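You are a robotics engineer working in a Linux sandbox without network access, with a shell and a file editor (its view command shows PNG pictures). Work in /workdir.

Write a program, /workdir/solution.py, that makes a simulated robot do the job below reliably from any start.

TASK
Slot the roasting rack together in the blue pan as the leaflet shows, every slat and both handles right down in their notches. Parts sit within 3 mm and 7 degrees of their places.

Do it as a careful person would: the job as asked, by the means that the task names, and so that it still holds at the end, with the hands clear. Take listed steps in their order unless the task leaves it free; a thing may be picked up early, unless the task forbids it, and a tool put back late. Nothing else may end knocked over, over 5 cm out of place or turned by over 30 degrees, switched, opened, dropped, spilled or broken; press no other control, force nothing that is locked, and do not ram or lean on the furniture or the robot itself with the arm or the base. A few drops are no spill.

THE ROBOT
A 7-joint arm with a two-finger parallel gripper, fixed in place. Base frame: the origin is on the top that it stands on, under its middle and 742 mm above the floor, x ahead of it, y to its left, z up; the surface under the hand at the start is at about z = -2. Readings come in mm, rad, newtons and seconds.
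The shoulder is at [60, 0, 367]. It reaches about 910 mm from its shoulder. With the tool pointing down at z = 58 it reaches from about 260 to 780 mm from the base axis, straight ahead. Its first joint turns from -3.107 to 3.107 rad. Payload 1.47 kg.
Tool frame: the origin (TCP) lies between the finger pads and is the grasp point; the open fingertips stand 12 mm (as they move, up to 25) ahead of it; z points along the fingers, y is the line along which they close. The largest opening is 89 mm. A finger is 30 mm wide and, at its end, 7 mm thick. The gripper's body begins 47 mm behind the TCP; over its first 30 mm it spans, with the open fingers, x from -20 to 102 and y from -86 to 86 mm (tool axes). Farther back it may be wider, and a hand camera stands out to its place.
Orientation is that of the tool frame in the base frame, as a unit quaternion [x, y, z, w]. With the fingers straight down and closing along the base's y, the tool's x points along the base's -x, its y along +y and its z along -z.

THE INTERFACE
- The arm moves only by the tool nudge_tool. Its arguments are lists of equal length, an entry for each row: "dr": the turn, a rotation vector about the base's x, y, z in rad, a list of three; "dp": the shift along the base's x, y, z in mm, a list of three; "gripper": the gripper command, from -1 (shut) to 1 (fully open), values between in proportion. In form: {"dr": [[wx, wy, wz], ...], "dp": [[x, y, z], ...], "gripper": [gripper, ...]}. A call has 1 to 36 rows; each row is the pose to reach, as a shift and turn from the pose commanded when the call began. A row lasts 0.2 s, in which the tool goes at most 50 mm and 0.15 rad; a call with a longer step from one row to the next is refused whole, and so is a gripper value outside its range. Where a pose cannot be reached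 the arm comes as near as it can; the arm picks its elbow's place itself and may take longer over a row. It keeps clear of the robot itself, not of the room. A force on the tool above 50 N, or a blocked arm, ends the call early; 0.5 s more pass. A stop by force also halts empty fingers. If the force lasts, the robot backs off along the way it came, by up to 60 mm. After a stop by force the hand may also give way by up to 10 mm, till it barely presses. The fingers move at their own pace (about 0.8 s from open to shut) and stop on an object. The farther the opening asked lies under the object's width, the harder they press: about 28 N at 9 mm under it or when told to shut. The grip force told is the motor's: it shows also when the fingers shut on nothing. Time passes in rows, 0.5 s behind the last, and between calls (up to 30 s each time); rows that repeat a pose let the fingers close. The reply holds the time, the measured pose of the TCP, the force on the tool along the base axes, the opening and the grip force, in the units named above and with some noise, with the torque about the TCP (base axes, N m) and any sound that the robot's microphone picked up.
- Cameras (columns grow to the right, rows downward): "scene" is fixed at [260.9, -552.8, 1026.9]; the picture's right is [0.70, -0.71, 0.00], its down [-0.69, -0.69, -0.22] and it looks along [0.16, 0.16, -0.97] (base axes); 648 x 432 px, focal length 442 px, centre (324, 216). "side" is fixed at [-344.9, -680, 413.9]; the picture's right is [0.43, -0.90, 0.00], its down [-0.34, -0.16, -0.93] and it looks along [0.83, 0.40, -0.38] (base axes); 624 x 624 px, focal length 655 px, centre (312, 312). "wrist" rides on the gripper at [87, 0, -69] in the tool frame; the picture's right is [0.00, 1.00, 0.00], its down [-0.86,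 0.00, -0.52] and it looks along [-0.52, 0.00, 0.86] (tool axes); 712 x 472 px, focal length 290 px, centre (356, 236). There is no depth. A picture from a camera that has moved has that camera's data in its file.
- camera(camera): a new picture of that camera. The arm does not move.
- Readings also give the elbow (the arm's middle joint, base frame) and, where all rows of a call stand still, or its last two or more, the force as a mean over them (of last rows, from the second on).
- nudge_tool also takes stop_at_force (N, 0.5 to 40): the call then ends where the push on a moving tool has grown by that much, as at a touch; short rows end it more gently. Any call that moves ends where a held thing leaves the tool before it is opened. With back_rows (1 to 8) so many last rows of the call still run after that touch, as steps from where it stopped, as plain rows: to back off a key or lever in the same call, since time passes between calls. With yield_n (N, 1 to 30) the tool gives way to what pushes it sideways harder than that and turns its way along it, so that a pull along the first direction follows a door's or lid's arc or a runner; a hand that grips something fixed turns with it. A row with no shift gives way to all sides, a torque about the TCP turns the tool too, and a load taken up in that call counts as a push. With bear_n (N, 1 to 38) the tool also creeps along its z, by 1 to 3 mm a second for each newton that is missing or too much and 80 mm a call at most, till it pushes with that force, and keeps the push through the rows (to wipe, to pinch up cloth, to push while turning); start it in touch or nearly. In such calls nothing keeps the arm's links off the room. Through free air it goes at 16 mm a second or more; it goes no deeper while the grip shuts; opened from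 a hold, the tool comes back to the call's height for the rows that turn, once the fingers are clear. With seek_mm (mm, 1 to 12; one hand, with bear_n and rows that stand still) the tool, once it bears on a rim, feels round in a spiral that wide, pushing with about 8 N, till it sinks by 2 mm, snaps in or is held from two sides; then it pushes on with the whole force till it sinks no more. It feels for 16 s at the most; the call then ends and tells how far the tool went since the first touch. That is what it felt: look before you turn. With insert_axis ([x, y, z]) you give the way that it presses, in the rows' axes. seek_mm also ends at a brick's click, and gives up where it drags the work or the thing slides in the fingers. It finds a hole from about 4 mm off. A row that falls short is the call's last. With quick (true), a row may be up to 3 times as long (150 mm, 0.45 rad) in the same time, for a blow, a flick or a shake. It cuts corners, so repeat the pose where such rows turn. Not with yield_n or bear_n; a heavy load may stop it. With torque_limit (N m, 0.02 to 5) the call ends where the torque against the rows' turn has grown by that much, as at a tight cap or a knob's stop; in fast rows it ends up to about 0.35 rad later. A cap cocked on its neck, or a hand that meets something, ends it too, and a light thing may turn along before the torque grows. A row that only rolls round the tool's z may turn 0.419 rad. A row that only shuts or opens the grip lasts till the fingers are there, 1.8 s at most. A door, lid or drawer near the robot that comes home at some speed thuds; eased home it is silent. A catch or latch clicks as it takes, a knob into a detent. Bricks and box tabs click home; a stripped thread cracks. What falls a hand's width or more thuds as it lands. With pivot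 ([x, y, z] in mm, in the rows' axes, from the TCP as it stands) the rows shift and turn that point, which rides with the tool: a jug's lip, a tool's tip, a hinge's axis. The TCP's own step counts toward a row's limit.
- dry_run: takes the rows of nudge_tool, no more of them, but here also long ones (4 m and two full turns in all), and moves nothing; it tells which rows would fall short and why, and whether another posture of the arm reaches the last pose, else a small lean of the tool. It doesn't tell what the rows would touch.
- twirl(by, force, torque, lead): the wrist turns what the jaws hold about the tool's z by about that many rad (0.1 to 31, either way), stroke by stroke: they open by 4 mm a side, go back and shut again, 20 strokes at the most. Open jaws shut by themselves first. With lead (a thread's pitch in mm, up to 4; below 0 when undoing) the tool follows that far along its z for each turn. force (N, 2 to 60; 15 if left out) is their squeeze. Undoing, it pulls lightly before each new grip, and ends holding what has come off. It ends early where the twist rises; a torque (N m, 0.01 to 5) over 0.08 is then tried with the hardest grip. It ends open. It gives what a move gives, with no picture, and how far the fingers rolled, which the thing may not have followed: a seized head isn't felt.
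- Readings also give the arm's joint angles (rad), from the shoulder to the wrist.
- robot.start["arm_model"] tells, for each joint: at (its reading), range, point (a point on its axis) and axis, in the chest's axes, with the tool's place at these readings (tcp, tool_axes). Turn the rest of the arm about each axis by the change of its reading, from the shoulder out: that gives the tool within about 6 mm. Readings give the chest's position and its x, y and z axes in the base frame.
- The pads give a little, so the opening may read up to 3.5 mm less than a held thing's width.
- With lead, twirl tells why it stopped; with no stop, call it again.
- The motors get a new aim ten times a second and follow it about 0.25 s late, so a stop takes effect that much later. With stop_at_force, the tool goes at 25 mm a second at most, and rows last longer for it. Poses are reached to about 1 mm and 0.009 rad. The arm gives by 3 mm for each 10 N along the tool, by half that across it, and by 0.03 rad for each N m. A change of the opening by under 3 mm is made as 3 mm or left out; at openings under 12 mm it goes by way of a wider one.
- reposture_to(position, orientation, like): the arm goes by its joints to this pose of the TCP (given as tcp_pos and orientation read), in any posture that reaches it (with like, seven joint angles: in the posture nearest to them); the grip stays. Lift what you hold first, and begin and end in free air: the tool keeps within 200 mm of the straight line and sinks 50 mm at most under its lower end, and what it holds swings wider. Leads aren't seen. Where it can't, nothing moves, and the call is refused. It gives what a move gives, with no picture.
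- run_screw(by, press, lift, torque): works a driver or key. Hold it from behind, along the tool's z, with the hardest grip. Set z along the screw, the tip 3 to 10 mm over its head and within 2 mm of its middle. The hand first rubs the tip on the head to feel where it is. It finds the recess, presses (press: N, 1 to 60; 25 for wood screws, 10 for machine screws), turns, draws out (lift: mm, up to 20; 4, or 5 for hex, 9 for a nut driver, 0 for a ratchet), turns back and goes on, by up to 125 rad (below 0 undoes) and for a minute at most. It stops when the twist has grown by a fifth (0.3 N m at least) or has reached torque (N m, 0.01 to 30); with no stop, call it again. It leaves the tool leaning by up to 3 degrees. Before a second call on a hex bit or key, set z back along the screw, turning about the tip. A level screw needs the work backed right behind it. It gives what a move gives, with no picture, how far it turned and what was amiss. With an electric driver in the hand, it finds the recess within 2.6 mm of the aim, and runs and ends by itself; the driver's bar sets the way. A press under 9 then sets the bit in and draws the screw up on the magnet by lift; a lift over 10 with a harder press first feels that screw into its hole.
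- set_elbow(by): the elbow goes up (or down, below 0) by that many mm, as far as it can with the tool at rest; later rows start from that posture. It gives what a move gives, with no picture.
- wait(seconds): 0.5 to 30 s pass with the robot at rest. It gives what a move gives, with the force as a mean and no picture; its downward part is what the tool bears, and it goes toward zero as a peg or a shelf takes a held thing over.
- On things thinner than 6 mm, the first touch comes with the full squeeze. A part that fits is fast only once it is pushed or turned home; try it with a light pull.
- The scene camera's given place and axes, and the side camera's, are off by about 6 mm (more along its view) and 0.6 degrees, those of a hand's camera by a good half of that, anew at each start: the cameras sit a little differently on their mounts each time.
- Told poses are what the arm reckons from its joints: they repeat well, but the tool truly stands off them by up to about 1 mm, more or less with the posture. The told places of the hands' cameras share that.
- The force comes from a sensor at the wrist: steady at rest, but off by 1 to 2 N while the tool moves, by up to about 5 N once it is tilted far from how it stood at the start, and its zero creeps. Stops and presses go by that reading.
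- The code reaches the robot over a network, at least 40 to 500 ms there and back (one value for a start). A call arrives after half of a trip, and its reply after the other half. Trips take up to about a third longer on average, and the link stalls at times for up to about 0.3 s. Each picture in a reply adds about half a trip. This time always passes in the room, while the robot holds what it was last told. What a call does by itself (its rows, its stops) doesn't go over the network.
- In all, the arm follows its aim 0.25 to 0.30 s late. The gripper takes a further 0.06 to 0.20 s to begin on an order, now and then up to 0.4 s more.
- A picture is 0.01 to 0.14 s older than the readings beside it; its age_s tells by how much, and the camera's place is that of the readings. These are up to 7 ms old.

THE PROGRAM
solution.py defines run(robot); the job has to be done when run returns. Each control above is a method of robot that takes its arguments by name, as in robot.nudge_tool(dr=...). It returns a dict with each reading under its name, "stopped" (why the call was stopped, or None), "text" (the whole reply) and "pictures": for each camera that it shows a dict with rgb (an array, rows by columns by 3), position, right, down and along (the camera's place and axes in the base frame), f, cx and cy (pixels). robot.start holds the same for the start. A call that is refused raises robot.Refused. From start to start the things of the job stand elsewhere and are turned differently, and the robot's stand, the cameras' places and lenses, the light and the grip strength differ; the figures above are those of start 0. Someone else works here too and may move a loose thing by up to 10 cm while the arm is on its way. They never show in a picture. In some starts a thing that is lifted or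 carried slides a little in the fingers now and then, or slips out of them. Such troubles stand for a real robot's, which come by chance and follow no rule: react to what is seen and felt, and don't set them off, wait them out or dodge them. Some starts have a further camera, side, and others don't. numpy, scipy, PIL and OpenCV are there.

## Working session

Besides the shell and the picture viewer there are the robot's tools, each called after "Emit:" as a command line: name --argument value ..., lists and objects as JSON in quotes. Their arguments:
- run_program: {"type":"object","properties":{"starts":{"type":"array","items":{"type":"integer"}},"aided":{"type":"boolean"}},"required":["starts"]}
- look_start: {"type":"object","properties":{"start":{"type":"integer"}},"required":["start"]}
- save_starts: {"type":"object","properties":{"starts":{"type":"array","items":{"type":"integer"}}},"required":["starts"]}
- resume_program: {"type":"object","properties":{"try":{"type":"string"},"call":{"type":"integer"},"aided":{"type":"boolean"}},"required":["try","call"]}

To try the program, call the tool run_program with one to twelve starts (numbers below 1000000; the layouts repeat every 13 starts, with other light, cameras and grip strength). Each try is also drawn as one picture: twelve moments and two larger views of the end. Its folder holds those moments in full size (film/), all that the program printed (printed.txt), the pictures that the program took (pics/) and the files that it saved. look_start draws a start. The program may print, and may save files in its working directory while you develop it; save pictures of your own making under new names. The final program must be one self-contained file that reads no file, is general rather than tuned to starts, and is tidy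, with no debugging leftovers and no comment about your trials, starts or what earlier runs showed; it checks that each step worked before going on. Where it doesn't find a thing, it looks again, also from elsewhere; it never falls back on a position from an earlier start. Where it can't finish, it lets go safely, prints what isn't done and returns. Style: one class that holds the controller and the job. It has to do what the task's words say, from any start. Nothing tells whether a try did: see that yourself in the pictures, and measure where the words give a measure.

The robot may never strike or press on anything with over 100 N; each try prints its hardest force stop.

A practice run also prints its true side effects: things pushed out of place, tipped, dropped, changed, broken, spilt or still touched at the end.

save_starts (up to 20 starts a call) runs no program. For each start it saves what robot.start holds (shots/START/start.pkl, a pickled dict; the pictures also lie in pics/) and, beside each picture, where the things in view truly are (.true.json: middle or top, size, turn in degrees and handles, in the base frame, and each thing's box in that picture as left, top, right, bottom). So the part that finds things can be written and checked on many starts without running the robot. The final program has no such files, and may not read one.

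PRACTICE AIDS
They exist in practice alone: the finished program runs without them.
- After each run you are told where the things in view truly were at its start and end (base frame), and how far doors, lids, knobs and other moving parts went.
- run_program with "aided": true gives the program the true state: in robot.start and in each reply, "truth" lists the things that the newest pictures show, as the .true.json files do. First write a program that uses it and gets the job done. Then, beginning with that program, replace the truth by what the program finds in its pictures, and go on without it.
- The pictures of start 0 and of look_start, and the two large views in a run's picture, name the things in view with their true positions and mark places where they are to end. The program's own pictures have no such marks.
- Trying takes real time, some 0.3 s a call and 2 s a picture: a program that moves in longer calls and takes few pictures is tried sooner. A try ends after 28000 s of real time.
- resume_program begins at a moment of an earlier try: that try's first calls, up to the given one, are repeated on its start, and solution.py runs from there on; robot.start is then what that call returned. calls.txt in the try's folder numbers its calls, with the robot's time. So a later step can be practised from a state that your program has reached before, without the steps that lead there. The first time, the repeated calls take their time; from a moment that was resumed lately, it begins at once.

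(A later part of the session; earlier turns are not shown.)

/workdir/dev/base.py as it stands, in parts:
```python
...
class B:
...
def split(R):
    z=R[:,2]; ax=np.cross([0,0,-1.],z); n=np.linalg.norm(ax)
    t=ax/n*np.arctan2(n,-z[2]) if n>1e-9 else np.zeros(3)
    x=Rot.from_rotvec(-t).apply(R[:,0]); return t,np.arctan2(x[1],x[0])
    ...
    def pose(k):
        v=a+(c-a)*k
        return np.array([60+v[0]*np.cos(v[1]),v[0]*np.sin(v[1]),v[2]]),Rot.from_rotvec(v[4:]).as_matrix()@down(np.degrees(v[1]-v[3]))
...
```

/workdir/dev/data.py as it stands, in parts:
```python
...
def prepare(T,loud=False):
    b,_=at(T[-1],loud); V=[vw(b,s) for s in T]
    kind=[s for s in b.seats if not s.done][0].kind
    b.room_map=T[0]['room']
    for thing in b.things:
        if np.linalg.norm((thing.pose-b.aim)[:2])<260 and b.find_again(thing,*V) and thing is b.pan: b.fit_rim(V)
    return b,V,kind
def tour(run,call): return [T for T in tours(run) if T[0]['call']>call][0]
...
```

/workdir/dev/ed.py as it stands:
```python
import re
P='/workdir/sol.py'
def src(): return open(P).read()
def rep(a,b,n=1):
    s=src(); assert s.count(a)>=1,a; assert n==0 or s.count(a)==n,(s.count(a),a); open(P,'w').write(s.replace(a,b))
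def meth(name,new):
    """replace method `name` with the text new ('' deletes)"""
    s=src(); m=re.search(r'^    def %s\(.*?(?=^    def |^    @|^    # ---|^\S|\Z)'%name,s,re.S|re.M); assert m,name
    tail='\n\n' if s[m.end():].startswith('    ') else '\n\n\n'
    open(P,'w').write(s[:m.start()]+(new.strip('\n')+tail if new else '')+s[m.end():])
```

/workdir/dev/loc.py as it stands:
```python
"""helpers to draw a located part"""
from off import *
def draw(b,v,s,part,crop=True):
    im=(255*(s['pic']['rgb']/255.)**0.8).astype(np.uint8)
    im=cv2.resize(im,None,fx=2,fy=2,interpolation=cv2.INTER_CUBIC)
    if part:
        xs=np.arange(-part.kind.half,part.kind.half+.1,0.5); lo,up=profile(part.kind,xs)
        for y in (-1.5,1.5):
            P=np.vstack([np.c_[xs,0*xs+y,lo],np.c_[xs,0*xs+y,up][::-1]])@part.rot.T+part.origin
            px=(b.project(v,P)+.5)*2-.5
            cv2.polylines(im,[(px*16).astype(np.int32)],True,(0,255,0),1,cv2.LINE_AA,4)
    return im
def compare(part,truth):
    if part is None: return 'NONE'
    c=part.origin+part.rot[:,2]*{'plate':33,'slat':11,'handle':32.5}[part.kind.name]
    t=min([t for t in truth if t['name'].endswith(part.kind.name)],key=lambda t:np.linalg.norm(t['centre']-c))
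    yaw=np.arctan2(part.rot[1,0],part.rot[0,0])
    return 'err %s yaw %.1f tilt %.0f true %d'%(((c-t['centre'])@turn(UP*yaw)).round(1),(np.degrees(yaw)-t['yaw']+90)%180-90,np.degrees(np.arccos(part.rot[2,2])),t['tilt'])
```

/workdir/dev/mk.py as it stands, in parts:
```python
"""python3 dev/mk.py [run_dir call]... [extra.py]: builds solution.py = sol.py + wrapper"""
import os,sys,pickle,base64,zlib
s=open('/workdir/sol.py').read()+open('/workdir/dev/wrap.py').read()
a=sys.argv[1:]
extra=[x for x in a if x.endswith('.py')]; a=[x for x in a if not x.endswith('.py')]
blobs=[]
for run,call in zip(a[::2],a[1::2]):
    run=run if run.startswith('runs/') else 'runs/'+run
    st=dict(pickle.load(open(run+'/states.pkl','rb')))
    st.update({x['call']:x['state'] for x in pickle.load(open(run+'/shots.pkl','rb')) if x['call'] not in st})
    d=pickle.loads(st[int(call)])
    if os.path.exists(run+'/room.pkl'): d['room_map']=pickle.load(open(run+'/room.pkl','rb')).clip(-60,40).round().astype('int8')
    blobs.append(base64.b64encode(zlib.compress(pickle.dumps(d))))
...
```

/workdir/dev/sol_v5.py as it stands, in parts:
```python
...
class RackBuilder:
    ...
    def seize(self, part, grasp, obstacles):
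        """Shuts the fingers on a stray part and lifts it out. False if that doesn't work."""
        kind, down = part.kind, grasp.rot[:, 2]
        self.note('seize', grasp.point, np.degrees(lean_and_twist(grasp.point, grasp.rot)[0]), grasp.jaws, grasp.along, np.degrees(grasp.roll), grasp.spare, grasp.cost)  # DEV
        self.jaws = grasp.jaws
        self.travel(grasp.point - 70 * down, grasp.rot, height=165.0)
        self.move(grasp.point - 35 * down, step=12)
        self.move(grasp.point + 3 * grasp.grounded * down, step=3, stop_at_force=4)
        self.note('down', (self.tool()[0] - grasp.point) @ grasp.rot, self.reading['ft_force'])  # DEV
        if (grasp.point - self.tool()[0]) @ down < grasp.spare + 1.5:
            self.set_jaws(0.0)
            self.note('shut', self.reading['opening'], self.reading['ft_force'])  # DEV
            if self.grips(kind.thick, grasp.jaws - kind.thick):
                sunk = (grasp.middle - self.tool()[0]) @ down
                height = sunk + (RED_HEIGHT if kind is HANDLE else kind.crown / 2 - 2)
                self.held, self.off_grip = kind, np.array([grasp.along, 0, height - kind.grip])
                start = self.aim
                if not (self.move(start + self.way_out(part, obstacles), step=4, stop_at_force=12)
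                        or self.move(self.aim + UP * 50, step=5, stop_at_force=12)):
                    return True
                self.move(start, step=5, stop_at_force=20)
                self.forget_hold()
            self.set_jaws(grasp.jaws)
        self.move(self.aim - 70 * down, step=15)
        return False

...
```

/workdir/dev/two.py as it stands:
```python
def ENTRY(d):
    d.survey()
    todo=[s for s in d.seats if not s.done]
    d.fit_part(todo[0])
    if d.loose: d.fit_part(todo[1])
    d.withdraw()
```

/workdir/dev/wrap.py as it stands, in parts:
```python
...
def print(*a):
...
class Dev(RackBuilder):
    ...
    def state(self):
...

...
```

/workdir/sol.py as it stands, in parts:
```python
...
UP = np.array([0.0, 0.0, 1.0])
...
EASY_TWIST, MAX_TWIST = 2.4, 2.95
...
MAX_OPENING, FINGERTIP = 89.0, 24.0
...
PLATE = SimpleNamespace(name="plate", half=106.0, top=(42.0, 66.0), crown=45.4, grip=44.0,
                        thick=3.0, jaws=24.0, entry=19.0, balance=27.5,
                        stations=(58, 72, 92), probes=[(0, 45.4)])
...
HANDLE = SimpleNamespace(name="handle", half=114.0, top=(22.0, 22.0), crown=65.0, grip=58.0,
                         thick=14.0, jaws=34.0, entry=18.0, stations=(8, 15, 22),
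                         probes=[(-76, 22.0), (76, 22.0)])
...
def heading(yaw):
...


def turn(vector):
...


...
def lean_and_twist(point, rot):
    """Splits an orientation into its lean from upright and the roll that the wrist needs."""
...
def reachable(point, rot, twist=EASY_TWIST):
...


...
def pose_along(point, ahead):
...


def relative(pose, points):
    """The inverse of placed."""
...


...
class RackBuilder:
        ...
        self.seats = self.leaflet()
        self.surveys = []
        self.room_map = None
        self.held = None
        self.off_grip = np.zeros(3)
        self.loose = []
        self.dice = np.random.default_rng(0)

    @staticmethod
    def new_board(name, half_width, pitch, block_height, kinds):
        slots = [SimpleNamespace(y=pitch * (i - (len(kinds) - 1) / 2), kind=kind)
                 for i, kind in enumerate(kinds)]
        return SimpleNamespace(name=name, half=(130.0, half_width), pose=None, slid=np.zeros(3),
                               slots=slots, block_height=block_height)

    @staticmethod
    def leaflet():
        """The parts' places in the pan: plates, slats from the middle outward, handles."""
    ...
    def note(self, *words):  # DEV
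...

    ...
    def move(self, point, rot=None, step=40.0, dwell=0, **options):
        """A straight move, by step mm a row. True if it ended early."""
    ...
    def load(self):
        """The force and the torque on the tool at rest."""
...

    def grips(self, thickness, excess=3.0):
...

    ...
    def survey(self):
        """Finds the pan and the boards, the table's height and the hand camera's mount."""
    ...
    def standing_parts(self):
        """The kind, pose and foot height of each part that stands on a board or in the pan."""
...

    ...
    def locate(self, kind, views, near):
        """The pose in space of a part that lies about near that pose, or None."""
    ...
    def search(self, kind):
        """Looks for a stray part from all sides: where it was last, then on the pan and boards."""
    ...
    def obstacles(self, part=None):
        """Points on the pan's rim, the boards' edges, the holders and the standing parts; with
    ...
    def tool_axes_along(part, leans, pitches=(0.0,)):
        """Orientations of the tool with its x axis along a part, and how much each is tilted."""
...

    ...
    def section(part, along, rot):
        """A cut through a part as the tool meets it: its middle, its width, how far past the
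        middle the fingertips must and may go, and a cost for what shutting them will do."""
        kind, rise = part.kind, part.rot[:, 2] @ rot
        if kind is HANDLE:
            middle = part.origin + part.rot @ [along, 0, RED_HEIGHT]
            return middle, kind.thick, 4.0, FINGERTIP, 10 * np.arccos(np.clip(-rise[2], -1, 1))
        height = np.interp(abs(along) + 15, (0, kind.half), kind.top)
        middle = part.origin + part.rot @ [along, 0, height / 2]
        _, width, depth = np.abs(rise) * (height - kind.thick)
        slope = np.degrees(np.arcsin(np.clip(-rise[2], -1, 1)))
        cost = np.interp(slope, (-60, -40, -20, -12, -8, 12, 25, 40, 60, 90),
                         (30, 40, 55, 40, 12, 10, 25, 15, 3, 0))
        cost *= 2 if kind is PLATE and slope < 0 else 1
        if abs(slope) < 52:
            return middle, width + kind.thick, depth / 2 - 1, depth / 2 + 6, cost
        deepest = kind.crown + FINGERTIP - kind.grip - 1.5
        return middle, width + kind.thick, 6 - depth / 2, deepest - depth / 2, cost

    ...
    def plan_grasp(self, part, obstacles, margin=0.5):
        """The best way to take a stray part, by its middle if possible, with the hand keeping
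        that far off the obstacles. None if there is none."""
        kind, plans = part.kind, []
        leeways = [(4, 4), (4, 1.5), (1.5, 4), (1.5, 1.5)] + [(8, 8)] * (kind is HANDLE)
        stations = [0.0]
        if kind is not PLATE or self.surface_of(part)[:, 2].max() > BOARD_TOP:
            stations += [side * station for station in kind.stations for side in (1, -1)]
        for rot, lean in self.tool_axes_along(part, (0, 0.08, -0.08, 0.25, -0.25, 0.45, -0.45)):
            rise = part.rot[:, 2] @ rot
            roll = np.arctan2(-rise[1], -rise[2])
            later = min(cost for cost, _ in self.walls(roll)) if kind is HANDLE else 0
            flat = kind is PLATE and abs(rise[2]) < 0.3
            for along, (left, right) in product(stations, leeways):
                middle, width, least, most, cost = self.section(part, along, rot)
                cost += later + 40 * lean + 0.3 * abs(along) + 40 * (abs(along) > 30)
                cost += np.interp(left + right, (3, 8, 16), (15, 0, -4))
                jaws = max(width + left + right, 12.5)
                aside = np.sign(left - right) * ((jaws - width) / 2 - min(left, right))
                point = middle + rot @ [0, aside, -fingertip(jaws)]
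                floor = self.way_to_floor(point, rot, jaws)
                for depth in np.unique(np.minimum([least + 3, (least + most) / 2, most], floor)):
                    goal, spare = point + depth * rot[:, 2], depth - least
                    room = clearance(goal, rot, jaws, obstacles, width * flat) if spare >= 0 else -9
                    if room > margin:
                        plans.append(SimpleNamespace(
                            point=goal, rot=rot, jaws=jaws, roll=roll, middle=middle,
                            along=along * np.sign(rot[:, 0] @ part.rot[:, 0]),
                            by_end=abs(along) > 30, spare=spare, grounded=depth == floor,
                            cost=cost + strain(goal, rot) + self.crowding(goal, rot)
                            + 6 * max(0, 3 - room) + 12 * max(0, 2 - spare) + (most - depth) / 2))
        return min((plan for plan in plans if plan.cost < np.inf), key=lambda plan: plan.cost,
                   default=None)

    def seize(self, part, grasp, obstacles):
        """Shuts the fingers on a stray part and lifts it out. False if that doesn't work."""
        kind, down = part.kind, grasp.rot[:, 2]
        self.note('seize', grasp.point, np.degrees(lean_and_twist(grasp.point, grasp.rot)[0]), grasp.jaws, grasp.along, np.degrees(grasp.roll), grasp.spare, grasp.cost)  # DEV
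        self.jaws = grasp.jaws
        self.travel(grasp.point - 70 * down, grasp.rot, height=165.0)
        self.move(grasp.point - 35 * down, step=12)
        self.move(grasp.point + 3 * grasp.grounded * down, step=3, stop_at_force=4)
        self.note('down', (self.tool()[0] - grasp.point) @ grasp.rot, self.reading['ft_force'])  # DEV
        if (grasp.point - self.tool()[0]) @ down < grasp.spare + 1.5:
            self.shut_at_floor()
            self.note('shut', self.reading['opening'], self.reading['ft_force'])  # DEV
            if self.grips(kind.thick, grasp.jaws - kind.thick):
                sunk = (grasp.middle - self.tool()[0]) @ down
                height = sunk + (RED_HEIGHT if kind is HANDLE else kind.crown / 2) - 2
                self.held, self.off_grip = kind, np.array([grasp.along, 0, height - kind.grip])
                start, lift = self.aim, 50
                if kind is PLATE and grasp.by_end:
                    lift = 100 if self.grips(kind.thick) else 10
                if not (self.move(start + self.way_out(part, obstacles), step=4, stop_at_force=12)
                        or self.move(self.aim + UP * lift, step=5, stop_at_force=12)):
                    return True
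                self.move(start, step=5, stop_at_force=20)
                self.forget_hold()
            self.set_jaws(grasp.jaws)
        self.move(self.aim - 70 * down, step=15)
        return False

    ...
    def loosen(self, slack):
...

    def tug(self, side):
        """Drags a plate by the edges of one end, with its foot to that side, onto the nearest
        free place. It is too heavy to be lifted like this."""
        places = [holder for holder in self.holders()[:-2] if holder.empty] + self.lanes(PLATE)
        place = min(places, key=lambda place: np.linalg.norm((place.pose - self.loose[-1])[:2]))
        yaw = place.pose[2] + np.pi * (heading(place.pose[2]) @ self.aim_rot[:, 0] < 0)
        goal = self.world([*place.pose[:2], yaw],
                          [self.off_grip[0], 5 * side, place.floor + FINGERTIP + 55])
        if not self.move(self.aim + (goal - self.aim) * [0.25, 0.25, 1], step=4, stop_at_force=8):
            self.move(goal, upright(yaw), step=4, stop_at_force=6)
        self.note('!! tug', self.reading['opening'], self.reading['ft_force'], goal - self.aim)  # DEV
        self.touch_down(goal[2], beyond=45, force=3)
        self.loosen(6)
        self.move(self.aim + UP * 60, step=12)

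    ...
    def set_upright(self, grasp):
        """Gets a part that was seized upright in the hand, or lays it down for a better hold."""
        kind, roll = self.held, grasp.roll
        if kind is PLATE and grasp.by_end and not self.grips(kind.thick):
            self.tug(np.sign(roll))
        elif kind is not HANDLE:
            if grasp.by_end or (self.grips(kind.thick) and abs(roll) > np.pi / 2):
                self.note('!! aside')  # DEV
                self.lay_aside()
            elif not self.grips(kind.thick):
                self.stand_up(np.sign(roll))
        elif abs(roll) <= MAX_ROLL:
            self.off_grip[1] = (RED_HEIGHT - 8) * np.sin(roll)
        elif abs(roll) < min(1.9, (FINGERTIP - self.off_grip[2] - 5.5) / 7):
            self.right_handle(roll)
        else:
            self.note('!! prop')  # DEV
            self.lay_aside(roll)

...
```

```bash
cd /workdir; ls runs/049_start121/pics | wc -l; grep camera runs/049_start121/calls.txt | awk '{printf "%s@%s ",$1,$2}'; ls runs/049_start121/pics | head -4
```

```text
120
4@4.7 5@5.1 9@21.0 11@24.8 13@31.2 19@43.6 23@52.3 25@55.8 27@59.2 29@65.5 42@88.6 44@92.4 55@116.8 57@120.3 68@142.2 70@144.2 80@160.7 82@164.5 85@169.6 89@175.5 91@182.0 109@235.3 111@239.1 113@242.7 117@248.8 119@255.3 133@304.4 135@308.4 137@312.1 140@317.4 153@368.4 155@372.0 157@375.6 161@381.8 178@440.6 180@444.1 182@447.7 185@452.7 187@459.5 202@510.5 204@514.2 206@517.8 208@521.4 223@576.7 225@580.5 227@584.2 229@588.0 231@594.7 233@597.0 248@646.1 250@649.9 252@653.6 254@657.4 257@689.5 268@714.1 270@718.0 281@738.3 000_scene.json
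000_scene.png
000_side.json
000_side.png
```

View /workdir/runs/049_start121/film.png

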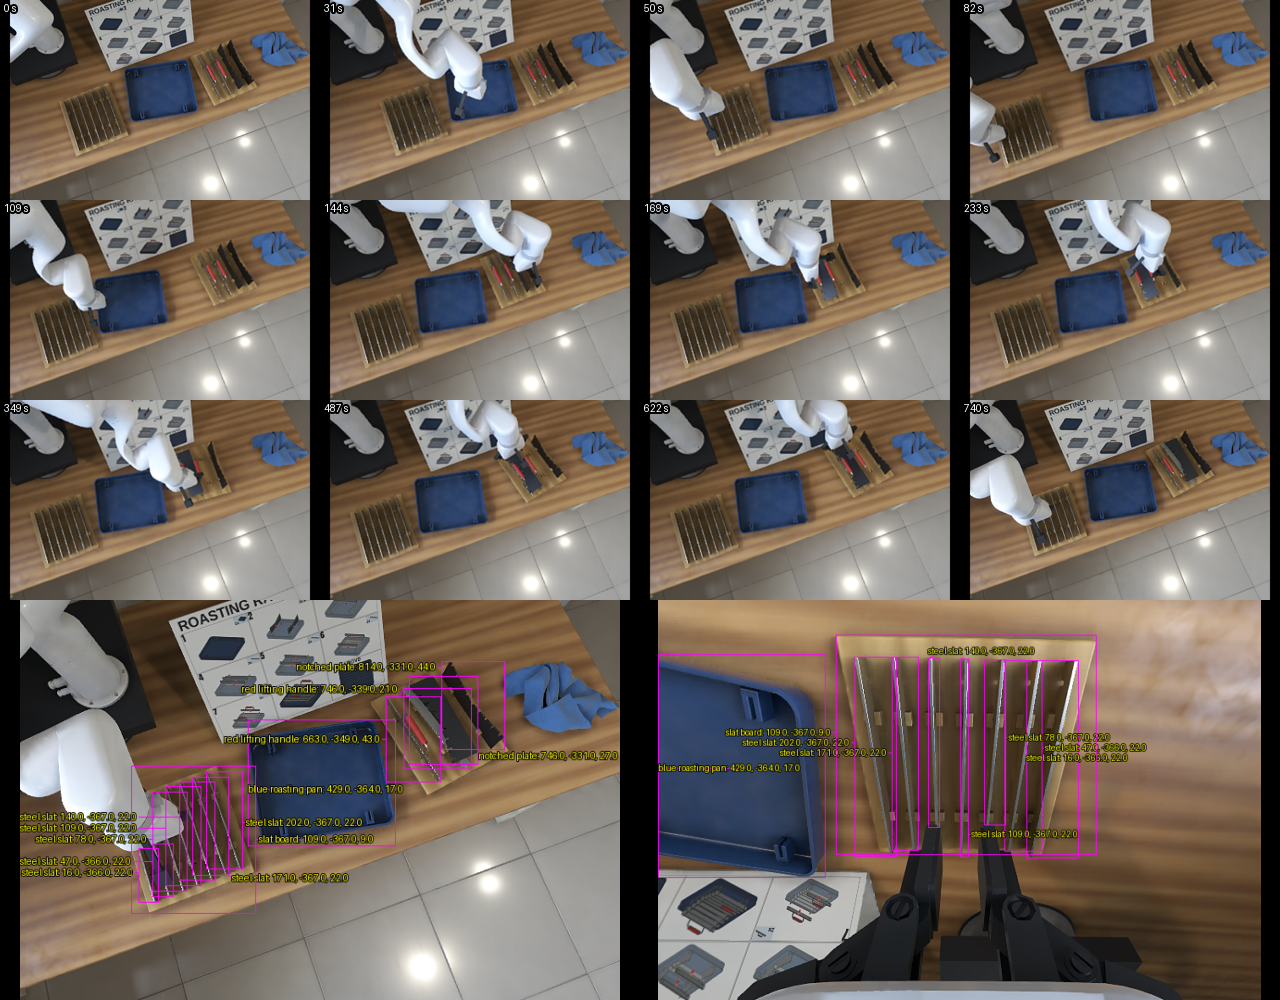

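```bash
cd /workdir && rm -f v/*; ls runs/049_start121/pics/*.png | sed 's/.*\///' | tr '\n' ' ' | cut -c1-900; python3 - <<'E'
import cv2,glob,numpy as np
fs=sorted(glob.glob('/workdir/runs/049_start121/pics/*_wrist.png'))
calls=[int(l.split()[0]) for l in open('/workdir/runs/049_start121/calls.txt') if 'camera' in l]
allp=sorted(glob.glob('/workdir/runs/049_start121/pics/*.png'))[3:]
m=dict(zip(calls,allp))
ims=[]
for c in (85,89,91,109,111,113,133,135,153,178,202,223):
    im=cv2.imread(m[c])[:400,110:610].copy(); cv2.putText(im,str(c),(5,20),0,.7,(0,255,0),2); ims.append(cv2.resize(im,None,fx=.8,fy=.8))
cv2.imwrite('/workdir/v/a.png',np.vstack([np.hstack(ims[i:i+4]) for i in (0,4,8)]))
E
sed -n 68,135p runs/049_start121/calls.txt | awk '{printf "%s@%s:%s ",$1,$2,substr($4,1,3)}'
```

```text
000_scene.png 000_side.png 000_wrist.png 004_scene.png 005_wrist.png 011_wrist.png 013_wrist.png 016_wrist.png 024_scene.png 029_wrist.png 032_wrist.png 034_wrist.png 037_wrist.png 053_wrist.png 055_wrist.png 070_wrist.png 072_wrist.png 085_wrist.png 088_wrist.png 100_wrist.png 102_wrist.png 106_wrist.png 110_wrist.png 113_wrist.png 134_wrist.png 136_wrist.png 138_wrist.png 143_wrist.png 145_wrist.png 161_wrist.png 163_wrist.png 165_wrist.png 168_wrist.png 183_wrist.png 185_wrist.png 187_wrist.png 191_wrist.png 210_wrist.png 212_wrist.png 214_wrist.png 217_wrist.png 219_wrist.png 235_wrist.png 238_wrist.png 240_wrist.png 242_wrist.png 258_wrist.png 260_wrist.png 263_wrist.png 265_wrist.png 267_wrist.png 269_wrist.png 285_wrist.png 287_wrist.png 289_wrist.png 292_wrist.png 295_wrist.png 307_wrist.png 309_wrist.png 321_wrist.png 
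68@142.2:cam 69@143.9:nud 70@144.2:cam 71@146.0:nud 72@148.4:nud 73@150.0:nud 74@151.7:nud 75@153.3:nud 76@154.9:nud 77@157.8:nud 78@159.1:set 79@160.4:set 80@160.7:cam 81@164.2:nud 82@164.5:cam 83@168.0:nud 84@169.3:set 85@169.6:cam 86@173.1:nud 87@174.2:set 88@175.2:set 89@175.5:cam 90@181.8:nud 91@182.0:cam 92@208.4:nud 93@209.4:set 94@210.5:set 95@211.9:nud 96@215.1:nud 97@216.3:nud 98@218.0:nud 99@219.8:nud 100@221.6:nud 101@223.0:nud 102@224.6:nud 103@226.1:nud 104@228.1:nud 105@229.9:nud 106@232.9:nud 107@234.0:set 108@235.0:set 109@235.3:cam 110@238.8:nud 111@239.1:cam 112@242.4:nud 113@242.7:cam 114@246.2:nud 115@247.5:set 116@248.5:set 117@248.8:cam 118@255.1:nud 119@255.3:cam 120@284.0:nud 121@285.4:nud 122@288.5:nud 123@289.7:nud 124@290.9:nud 125@292.0:nud 126@293.7:nud 127@295.1:nud 128@296.9:nud 129@298.5:nud 130@301.7:nud 131@302.9:set 132@304.1:set 133@304.4:cam 134@307.9:nud 135@308.4:cam 
```

View /workdir/v/a.png

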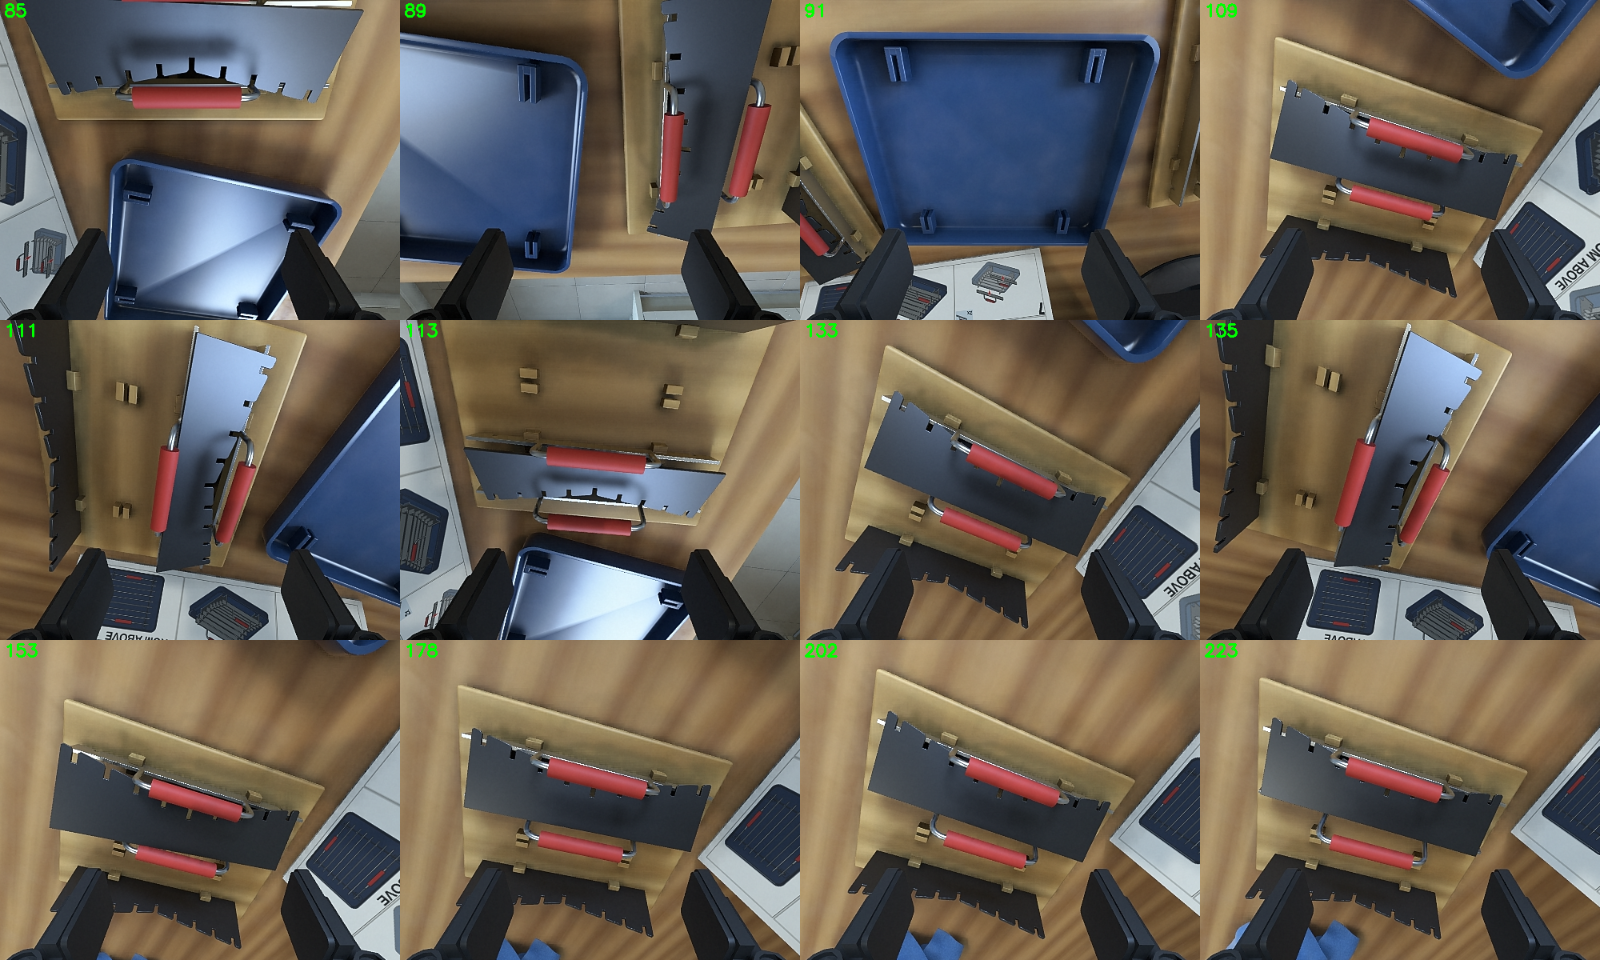

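```bash
cd /workdir && sed -n 70,175p dev/wrap.py; cat dev/off.py | head -40
```

```text
    def truly(self, seat):
        T = self.truths[-1][-1] if self.truths else None
        pans = [t for t in T or [] if 'pan' in t['name']]
        if pans:
            want = self.world(self.pan.pose, seat.at + UP * {'plate': 33, 'slat': 11, 'handle': 32.5}[seat.kind.name])
            t = min([t for t in T if 'tilt' in t], key=lambda t: np.linalg.norm(t['centre'] - want))
            self.note('TRUE seat', (t['centre'] - want) @ turn(UP * (self.pan.pose[2] + seat.yaw)), t['tilt'], 'pan', pans[0]['centre'][:2] - self.pan.pose[:2])

    def state(self):
        skip = ('robot', 'log', 'shots', 'states', 'calls', 'last_reply', 'reading', 'surveys', 't0', 'room_map', 'truths')
        return pickle.dumps({k: v for k, v in self.__dict__.items() if k not in skip and not callable(v)})

    def look(self, camera='wrist'):
        view = super().look(camera)
        r = self.last_reply
        pic = dict(r['pictures'][camera])
        pic['rgb'] = cv2.imencode('.png', np.asarray(pic['rgb']))[1]
        tag = sys._getframe(1).f_code.co_name
        self.note('LOOK', len(self.shots), tag, camera)
        self.shots.append(dict(tag=tag, cam=camera, pic=pic, last={k: v for k, v in self.reading.items() if k != 'pictures'},
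                               truth=r.get('truth'), state=self.state(), call=self.calls))
        return view

    def fit_part(self, seat):
        if seat.done:
            return
        self.note('=== PART', [s is seat for s in self.seats].index(True), seat.kind.name)
        self.states.append((self.calls, self.state()))
        try:
            return super().fit_part(seat)
        finally:
            self.truly(seat)

    def search(self, kind):
        self.states.append((self.calls, self.state()))
        self.note('--- SEARCH', kind.name)
        part = super().search(kind)
        T = self.truths[-1][-1] if self.truths else None
        if T:
            c = part.origin + part.rot[:, 2] * {'plate': 33, 'slat': 11, 'handle': 32.5}[kind.name]
            t = min([t for t in T if t['name'].endswith(kind.name)], key=lambda t: np.linalg.norm(t['centre'] - c))
            yaw = np.arctan2(part.rot[1, 0], part.rot[0, 0])
            self.note('TRUE part err', (c - t['centre']) @ turn(UP * yaw), 'yaw', (np.degrees(yaw) - t['yaw'] + 90) % 180 - 90, 'tilt', np.degrees(np.arccos(part.rot[2, 2])), t['tilt'], 'z', c[2] - self.table)
        return part

    def rearrange(self, *a, **k):
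        self.note('=== REARRANGE')
        self.states.append((self.calls, self.state()))
        return super().rearrange(*a, **k)

    def restore(self, blob):
        self.__dict__.update(pickle.loads(blob))
        kinds = {k.name: k for k in (PLATE, SLAT, HANDLE)}
        for o in self.seats + self.slat_board.slots + self.plate_board.slots + [self]:
            for key, val in (vars(o).items() if o else ()):
                if getattr(val, 'name', None) in kinds:
                    setattr(o, key, kinds[val.name])

    def survey(self):
        if RESUME is None:
            return super().survey()
        self.restore(min((zlib.decompress(base64.b64decode(b)) for b in RESUME), key=lambda b: np.linalg.norm(pickle.loads(b)['aim'] - self.aim)))
        self.room_map = self.room_map.astype(float) if self.room_map is not None else np.full((9, 9), 50.0)
        self.slat_board.block_height, self.plate_board.block_height = 8.0, 12.0
        if self.__dict__.pop('stray', False):
            self.loose = [self.last_seen]

    def bring_into_reach(self):
        if not self.loose:
            super().bring_into_reach()


def run(robot):
    d = Dev(robot)
    try:
        if ENTRY:
            ENTRY(d)
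        else:
            d.run()
    except Exception:
        d.note(traceback.format_exc())
        print(traceback.format_exc()[-900:])
    print('calls', d.calls, 'clock', d.reading.get('clock'), 'cpu %.0f' % (time.process_time() - d.t0),
          '|', '; '.join(l[12:] for l in d.log if '!!' in l and 'wiggle' not in l and 'pinch' not in l).replace('!! ', '')[:500])
    pickle.dump(d.shots, open('shots.pkl', 'wb'))
    pickle.dump(d.states, open('states.pkl', 'wb'))
    pickle.dump(d.room_map, open('room.pkl', 'wb'))
    pickle.dump(d.truths, open('truths.pkl', 'wb'))
import sys,time,glob,json; sys.path.insert(0,'/workdir')
from geo import pickle,np,cv2,sheet
import sol
from sol import *
np.set_printoptions(suppress=True,precision=3,linewidth=170)
START0=pickle.load(open('/workdir/shots/0/start.pkl','rb'))
class Fake:
    def __init__(s,start): s.start=start
def builder(reading,loud=True):
    b=RackBuilder(Fake(reading if 'pictures' in reading else START0)); b.reading=reading
    if loud: b.note=lambda *a:print('   ',*[round(float(x),2) if isinstance(x,(float,np.floating)) else x for x in a])
    return b
def vw(b,s):
    b.reading=s['last']; return b.view_of(s['pic'],s['cam'])
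def load(run):
    S=pickle.load(open(glob.glob(f'/workdir/runs/{run}*')[0]+'/shots.pkl','rb'))
    for s in S:
        if s['pic']['rgb'].ndim<3: s['pic']['rgb']=cv2.imdecode(s['pic']['rgb'],1)
    return S
def at(s,loud=True):
    """builder in the state in which the shot was taken, and the view"""
    b=builder(s['last'],loud); b.__dict__.update(pickle.loads(s['state']))
    kinds={k.name:k for k in (PLATE,SLAT,HANDLE)}
    for o in b.seats+b.slat_board.slots+b.plate_board.slots+[b]:
        for key,val in (vars(o).items() if o else ()):
            if getattr(val,'name',None) in kinds: setattr(o,key,kinds[val.name])
    b.pan.slots=[]
    if b.loose: b.last_seen=b.loose[-1]
    elif getattr(b,'last_seen',None) is not None: b.loose=[b.last_seen]
    return b,vw(b,s)
```

```bash
cd /workdir && cat > dev/x121.py <<'E'
def ENTRY(d):
    near=pose_along(d.aim,d.aim_rot[:,0])
    d.plate_board.slots[2].kind=None
    d.robot.start={**d.robot.start,'pictures':{**d.robot.start['pictures'],**d.robot.camera(camera='scene')['pictures']}}
    d.survey()
    d.loose=[near]
    d.search(PLATE)
    d.states.append((d.calls, d.state())); d.note('--- SEARCH end')
E
python3 dev/mk.py dev/x121.py
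```

```text
(no output)
```

Emit:
resume_program --try "049_start121" --call 76 --aided true

```text
start 121: the program ran to its end; ended at 222 s after 38 calls; force stops 0; side effects: none; picture: runs/050_start121/film.png
truly, at the start (base frame, mm): blue roasting pan middle [431.0, -364.0, 17.0], turned 168.0 degrees; notched plate middle [760.0, -383.0, 44.0], turned 92.0 degrees; notched plate middle [810.0, -382.0, 44.0], turned 92.0 degrees; red lifting handle middle [660.0, -386.0, 43.0], turned 92.0 degrees; steel slat middle [20.0, -368.0, 22.0], turned 90.0 degrees; steel slat middle [51.0, -368.0, 22.0], turned 90.0 degrees; steel slat middle [82.0, -368.0, 22.0], turned 90.0 degrees; steel slat middle [113.0, -368.0, 22.0], turned 90.0 degrees; steel slat middle [144.0, -368.0, 22.0], turned 90.0 degrees; steel slat middle [175.0, -367.0, 22.0], turned 90.0 degrees; steel slat middle [206.0, -367.0, 22.0], turned 90.0 degrees; red lifting handle middle [710.0, -384.0, 43.0], turned 92.0 degrees; rack leaflet middle [466.0, -95.0, 132.0], turned 0.0 degrees
truly, at the end (base frame, mm): blue roasting pan middle [291.0, -362.0, 17.0], turned 168.0 degrees; notched plate middle [541.0, -347.0, 44.0], turned 89.0 degrees; notched plate middle [673.0, -343.0, 44.0], turned 91.0 degrees; red lifting handle middle [520.0, -344.0, 43.0], turned 91.0 degrees; steel slat middle [-112.0, -370.0, 22.0], turned 90.0 degrees; steel slat middle [-81.0, -370.0, 22.0], turned 90.0 degrees; steel slat middle [-50.0, -370.0, 22.0], turned 90.0 degrees; steel slat middle [-19.0, -370.0, 22.0], turned 90.0 degrees; steel slat middle [12.0, -369.0, 22.0], turned 90.0 degrees; steel slat middle [43.0, -369.0, 22.0], turned 90.0 degrees; steel slat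 middle [74.0, -369.0, 22.0], turned 90.0 degrees; red lifting handle middle [575.0, -344.0, 43.0], turned 91.0 degrees; plate board middle [597.0, -343.0, 11.0], turned 1.0 degrees; rack leaflet middle [466.0, -95.0, 132.0], turned 0.0 degrees
calls 38 clock 221.7 cpu 31 |
```

```bash
cd /workdir && dev/lg 050_start121 | tail -5; cat > dev/pl.py <<'E'
"""all grasp plans for a recorded tour"""
from data import *
import sol,builtins
run,call=sys.argv[1],int(sys.argv[2])
f='/tmp/part_%s_%d.pkl'%(run,call)
T=tour(run,call); b,V,k=prepare(T)
if not os.path.exists(f): pickle.dump(b.locate(k,V,b.last_seen),open(f,'wb'))
part=pickle.load(open(f,'rb')); part.kind=k
print(compare(part,T[-1]['truth']),'in board',relative(b.plate_board.pose,part.origin-UP*b.table),part.rot[:,2]@turn(UP*b.plate_board.pose[2]))
def mymin(*a,**kw):
    if 'default' in kw and len(a)==1:
        P=sorted(a[0],key=kw['key']); seen=set()
        for p in P:
            key=(round(np.degrees(lean_and_twist(p.point,p.rot)[0]@part.rot[:,0])),abs(p.along))
            if key not in seen and len(seen)<14:
                seen.add(key); print(key,'jaws %.0f roll %.0f spare %.1f cost %.0f'%(p.jaws,np.degrees(p.roll),p.spare,p.cost))
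        return P[0] if P else None
    return builtins.min(*a,**kw)
sol.min=mymin
b.plan_grasp(part,b.obstacles(part))
E
python3 dev/pl.py 050_start121 10
```

```text
29 elbow [-0.34 0.46 -0.41 1.97 0.26 0.76 2.02]
30 elbow [-0.34 0.46 -0.41 1.97 0.26 0.76 2.02]
38 outlined 0.77
38 TRUE part err [0.70 0.39 1.03] yaw -0.29 tilt 114.9 115 z 45.1
38 --- SEARCH end
err [0.7 0.4 1. ] yaw -0.3 tilt 115 true 115 in board [  3.371 -25.809  59.022] [-0.034 -0.906 -0.421]
(26, np.float64(72.0)) jaws 70 roll -89 spare 3.5 cost 94
(26, np.float64(92.0)) jaws 74 roll -89 spare 7.0 cost 98
(14, np.float64(72.0)) jaws 69 roll -101 spare 3.5 cost 135
(14, np.float64(92.0)) jaws 73 roll -101 spare 7.0 cost 139
```

```bash
cd /workdir && cat > dev/p.py <<'E'
from ed import *
rep('''        if abs(slope) < 52:
            return''','''        if abs(slope) < 52:
            cost += 80 * (kind is PLATE and along != 0)
            return''')
rep('''        for rot, lean in self.tool_axes_along(part, (0, 0.08, -0.08, 0.25, -0.25, 0.45, -0.45)):
''','''        leans = [0, 0.08, -0.08, 0.25, -0.25, 0.45, -0.45] + [0.62, -0.62] * (kind is PLATE)
        for rot, lean in self.tool_axes_along(part, leans):
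''')
rep('''                start, lift = self.aim, 50
                if kind is PLATE and grasp.by_end:
                    lift = 100 if self.grips(kind.thick) else 10
                if not (self.move(start + self.way_out(part, obstacles), step=4, stop_at_force=12)
                        or self.move(self.aim + UP * lift, step=5, stop_at_force=12)):
                    return True
''','''                start = self.aim
                if self.lift_out(part, grasp, obstacles):
                    return True
''')
rep('''    @staticmethod
    def way_out(part''','''    def lift_out(self, part, grasp, obstacles):
        """Lifts a seized part; only a little, if it is a plate held by the edges of one end.
        False if something holds it back."""
        heavy = part.kind is PLATE and grasp.by_end
        by_faces = self.grips(part.kind.thick, 15.0)
        way = UP * 25 if heavy and by_faces else self.way_out(part, obstacles)
        rise = 50 if not heavy else 90 if by_faces else 10
        return not (self.move(self.aim + way, step=4, stop_at_force=12)
                    or self.move(self.aim + UP * rise, step=5, stop_at_force=12))

    @staticmethod
    def way_out(part''')
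E
cd dev && python3 p.py; cd ..; python3 dev/pl.py 050_start121 10; python3 dev/mk.py 050_start121 38 dev/two.py
```

```text
err [0.7 0.4 1. ] yaw -0.3 tilt 115 true 115 in board [  3.371 -25.809  59.022] [-0.034 -0.906 -0.421]
(-36, np.float64(92.0)) jaws 42 roll -150 spare 9.0 cost 161
(26, np.float64(72.0)) jaws 70 roll -89 spare 3.5 cost 174
(26, np.float64(92.0)) jaws 74 roll -89 spare 7.0 cost 178
(36, np.float64(92.0)) jaws 73 roll -79 spare 2.8 cost 191
(14, np.float64(72.0)) jaws 69 roll -101 spare 3.5 cost 215
(14, np.float64(92.0)) jaws 73 roll -101 spare 7.0 cost 219
```

Emit:
resume_program --try "050_start121" --call 38 --aided true

```text
start 121: the program ran to its end; ended at 115 s after 22 calls; force stops 0; side effects: none; picture: runs/051_start121/film.png
truly, at the start (base frame, mm): blue roasting pan middle [431.0, -364.0, 17.0], turned 168.0 degrees; notched plate middle [760.0, -383.0, 44.0], turned 92.0 degrees; notched plate middle [810.0, -382.0, 44.0], turned 92.0 degrees; red lifting handle middle [660.0, -386.0, 43.0], turned 92.0 degrees; steel slat middle [20.0, -368.0, 22.0], turned 90.0 degrees; steel slat middle [51.0, -368.0, 22.0], turned 90.0 degrees; steel slat middle [82.0, -368.0, 22.0], turned 90.0 degrees; steel slat middle [113.0, -368.0, 22.0], turned 90.0 degrees; steel slat middle [144.0, -368.0, 22.0], turned 90.0 degrees; steel slat middle [175.0, -367.0, 22.0], turned 90.0 degrees; steel slat middle [206.0, -367.0, 22.0], turned 90.0 degrees; red lifting handle middle [710.0, -384.0, 43.0], turned 92.0 degrees; rack leaflet middle [466.0, -95.0, 132.0], turned 0.0 degrees
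truly, at the end (base frame, mm): blue roasting pan middle [431.0, -364.0, 17.0], turned 168.0 degrees; notched plate middle [760.0, -383.0, 44.0], turned 92.0 degrees; notched plate middle [810.0, -382.0, 44.0], turned 92.0 degrees; red lifting handle middle [660.0, -386.0, 43.0], turned 92.0 degrees; steel slat middle [0.0, -369.0, 22.0], turned 93.0 degrees; steel slat middle [31.0, -366.0, 22.0], turned 93.0 degrees; steel slat middle [63.0, -364.0, 22.0], turned 93.0 degrees; steel slat middle [94.0, -362.0, 22.0], turned 93.0 degrees; steel slat middle [125.0, -360.0, 22.0], turned 93.0 degrees; steel slat middle [156.0, -359.0, 22.0], turned 93.0 degrees; steel slat middle [187.0, -357.0, 22.0], turned 93.0 degrees; red lifting handle middle [710.0, -384.0, 43.0], turned 92.0 degrees; rack leaflet middle [466.0, -95.0, 132.0], turned 0.0 degrees; plate board middle [735.0, -384.0, 11.0], turned 2.0 degrees
Traceback (most recent call last):
  File "solution.py", line 2119, in run
    ENTRY(d)
    ~~~~~^^^
  File "solution.py", line 2135, in ENTRY
    d.fit_part(todo[0])
    ~~~~~~~~~~^^^^^^^^^
  File "solution.py", line 2072, in fit_part
    return super().fit_part(seat)
           ~~~~~~~~~~~~~~~~^^^^^^
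  File "solution.py", line 1239, in fit_part
    self.retrieve(seat.kind)
    ~~~~~~~~~~~~~^^^^^^^^^^^
  File "solution.py", line 1901, in retrieve
    part = self.search(kind)
  File "solution.py", line 2079, in search
    part = super().search(kind)
  File "solution.py", line 1478, in search
    self.inspect(thing)
    ~~~~~~~~~~~~^^^^^^^
  File "solution.py", line 619, in inspect
    raise Unfinished("the %s is not to be found" % thing.name)
<run_path>.Unfinished: the plate board is not to be found

calls 22 clock 114.6 cpu 1 | short [-21.40 -366.20 41.00] [550.72 -347.98 164.90] [-1.39 0.45 -0.29 2.53 0.62 0.22 -0.80]
```

Emit:
resume_program --try "050_start121" --call 114 --aided true

```text
start 121: the program ran to its end; ended at 267 s after 13 calls; force stops 0; side effects: none; picture: runs/052_start121/film.png
truly, at the start (base frame, mm): blue roasting pan middle [431.0, -364.0, 17.0], turned 168.0 degrees; notched plate middle [760.0, -383.0, 44.0], turned 92.0 degrees; notched plate middle [810.0, -382.0, 44.0], turned 92.0 degrees; red lifting handle middle [660.0, -386.0, 43.0], turned 92.0 degrees; steel slat middle [20.0, -368.0, 22.0], turned 90.0 degrees; steel slat middle [51.0, -368.0, 22.0], turned 90.0 degrees; steel slat middle [82.0, -368.0, 22.0], turned 90.0 degrees; steel slat middle [113.0, -368.0, 22.0], turned 90.0 degrees; steel slat middle [144.0, -368.0, 22.0], turned 90.0 degrees; steel slat middle [175.0, -367.0, 22.0], turned 90.0 degrees; steel slat middle [206.0, -367.0, 22.0], turned 90.0 degrees; red lifting handle middle [710.0, -384.0, 43.0], turned 92.0 degrees; rack leaflet middle [466.0, -95.0, 132.0], turned 0.0 degrees
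truly, at the end (base frame, mm): blue roasting pan middle [291.0, -362.0, 17.0], turned 168.0 degrees; notched plate middle [541.0, -347.0, 44.0], turned 89.0 degrees; notched plate middle [673.0, -343.0, 44.0], turned 91.0 degrees; red lifting handle middle [520.0, -344.0, 43.0], turned 91.0 degrees; steel slat middle [-112.0, -370.0, 22.0], turned 90.0 degrees; steel slat middle [-81.0, -370.0, 22.0], turned 90.0 degrees; steel slat middle [-50.0, -370.0, 22.0], turned 90.0 degrees; steel slat middle [-19.0, -370.0, 22.0], turned 90.0 degrees; steel slat middle [12.0, -369.0, 22.0], turned 90.0 degrees; steel slat middle [43.0, -369.0, 22.0], turned 90.0 degrees; steel slat middle [74.0, -369.0, 22.0], turned 90.0 degrees; red lifting handle middle [575.0, -344.0, 43.0], turned 91.0 degrees; plate board middle [597.0, -343.0, 11.0], turned 1.0 degrees; rack leaflet middle [466.0, -95.0, 132.0], turned 0.0 degrees
olution.py", line 2135, in ENTRY
    d.fit_part(todo[0])
    ~~~~~~~~~~^^^^^^^^^
  File "solution.py", line 2072, in fit_part
    return super().fit_part(seat)
           ~~~~~~~~~~~~~~~~^^^^^^
  File "solution.py", line 1239, in fit_part
    self.retrieve(seat.kind)
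    ~~~~~~~~~~~~~^^^^^^^^^^^
  File "solution.py", line 1916, in retrieve
    elif self.seize(part, grasp, obstacles):
         ~~~~~~~~~~^^^^^^^^^^^^^^^^^^^^^^^^
  File "solution.py", line 1619, in seize
    self.travel(grasp.point - 70 * down, grasp.rot, height=165.0)
    ~~~~~~~~~~~^^^^^^^^^^^^^^^^^^^^^^^^^^^^^^^^^^^^^^^^^^^^^^^^^^
  File "solution.py", line 376, in travel
    self.cross_to(point, rot, height)
    ~~~~~~~~~~~~~^^^^^^^^^^^^^^^^^^^^
  File "solution.py", line 409, in cross_to
    raise Unfinished("the arm cannot reach a place that it needs")
<run_path>.Unfinished: the arm cannot reach a place that it needs

calls 13 clock 266.6 cpu 26 | SHORT [595.20 -272.80 165.60] row 9 (row 9: the arm is stretched; short by 7.0 mm and 0.087 rad); short [595.20 -272.80 165.60] [604.94 -258.60 132.35] [-0.37 1.33 -0.13 0.38 -0.07 1.92 1.35]
```

```bash
cd /workdir && dev/lg 052_start121 | grep -v -E "outlined|elbow" | cut -c1-150 | head -60
```

```text
0 === PART 0 plate
0 --- SEARCH plate
11 TRUE part err [0.65 0.36 0.72] yaw -0.36 tilt 114.8 115 z 44.8
11 seize [564.3 -256.6 75.3] [1.68 35.5 0] 42.1 -92 -150.3 8.95 161
12 !! SHORT [595.2 -272.8 165.6] row 9 (row 9: the arm is stretched; short by 7 mm and 0.087 rad)
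12 !! short [595.2 -272.8 165.6] [604.9 -258.6 132.3] [-0.37 1.33 -0.13 0.38 -0.07 1.92 1.35]
12 unwind [-0.37 1.33 -0.13 0.38 -0.07 1.92 1.35]
13 TRUE seat [-0.14 94.9 -19.9] 0 pan [0.02 0.14]
13 Traceback (most recent call last):
  File "solution.py", line 2119, in run
    ENTRY(d)
    ~~~~~^^^
  File "solution.py", line 2135, in ENTRY
    d.fit_part(todo[0])
    ~~~~~~~~~~^^^^^^^^^
  File "solution.py", line 2072, in fit_part
    return super().fit_part(seat)
           ~~~~~~~~~~~~~~~~^^^^^^
  File "solution.py", line 1239, in fit_part
    self.retrieve(seat.kind)
    ~~~~~~~~~~~~~^^^^^^^^^^^
  File "solution.py", line 1916, in retrieve
    elif self.seize(part, grasp, obstacles):
         ~~~~~~~~~~^^^^^^^^^^^^^^^^^^^^^^^^
  File "solution.py", line 1619, in seize
    self.travel(grasp.point - 70 * down, grasp.rot, height=165)
    ~~~~~~~~~~~^^^^^^^^^^^^^^^^^^^^^^^^^^^^^^^^^^^^^^^^^^^^^^^^^^
  File "solution.py", line 376, in travel
    self.cross_to(point, rot, height)
    ~~~~~~~~~~~~~^^^^^^^^^^^^^^^^^^^^
  File "solution.py", line 409, in cross_to
    raise Unfinished("the arm cannot reach a place that it needs")
<run_path>.Unfinished: the arm cannot reach a place that it needs
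```

```bash
cd /workdir && cat > dev/p.py <<'E'
from ed import *
rep('''                    if room > margin:
''','''                    if room > margin and reachable(goal - 70 * rot[:, 2], rot, MAX_TWIST):
''')
rep('''    def tug(self, side):''','''    def penned(self):
        """Whether the hand is between the two handles on their board."""
        sides = [np.sign(relative(pose, self.aim + FINGERTIP * self.aim_rot[:, 2])[1])
                 for kind, pose, _ in self.standing_parts() if kind is HANDLE]
        return sum(sides) == 0

    def tip(self, roll):
        """Turns a plate that lay across both handles steeper, and lets it sink between them."""
        rise = self.aim_rot @ [0, -np.sin(roll), -np.cos(roll)]
        uphill = heading(pose_along(self.aim, rise * np.sign(rise[2]))[2])
        axis = np.cross(uphill, UP)
        spin = turn(axis * (0.85 - lean_and_twist(self.aim, self.aim_rot)[0] @ axis))
        pads = 12 * self.aim_rot[:, 2]
        self.move(self.aim + pads - spin @ pads + 5 * uphill, spin @ self.aim_rot, step=1,
                  stop_at_force=10)
        self.note('!! tip', self.reading['opening'], self.reading['ft_force'], np.degrees(lean_and_twist(self.aim, self.aim_rot)[0]))  # DEV
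        self.loosen(8)
        self.move(self.aim - 50 * self.aim_rot[:, 2], step=12)

    def tug(self, side):''')
rep('''            self.tug(np.sign(roll))
''','''            if self.penned():
                self.tip(roll)
            else:
                self.tug(np.sign(roll))
''')
rep('''            cost += 80 * (kind is PLATE and along != 0)
''','''            if kind is PLATE and along:
                cost = 100 + 2 * max(0, abs(slope) - 12)
''')
E
cd dev && python3 p.py; cd ..; python3 dev/pl.py 050_start121 10; python3 dev/mk.py 050_start121 38 dev/two.py
```

```text
err [0.7 0.4 1. ] yaw -0.3 tilt 115 true 115 in board [  3.371 -25.809  59.022] [-0.034 -0.906 -0.421]
(14, np.float64(72.0)) jaws 69 roll -101 spare 3.5 cost 175
(14, np.float64(92.0)) jaws 73 roll -101 spare 7.0 cost 179
(26, np.float64(72.0)) jaws 70 roll -89 spare 3.5 cost 183
(26, np.float64(92.0)) jaws 74 roll -89 spare 7.0 cost 187
(36, np.float64(92.0)) jaws 73 roll -79 spare 2.8 cost 201
```

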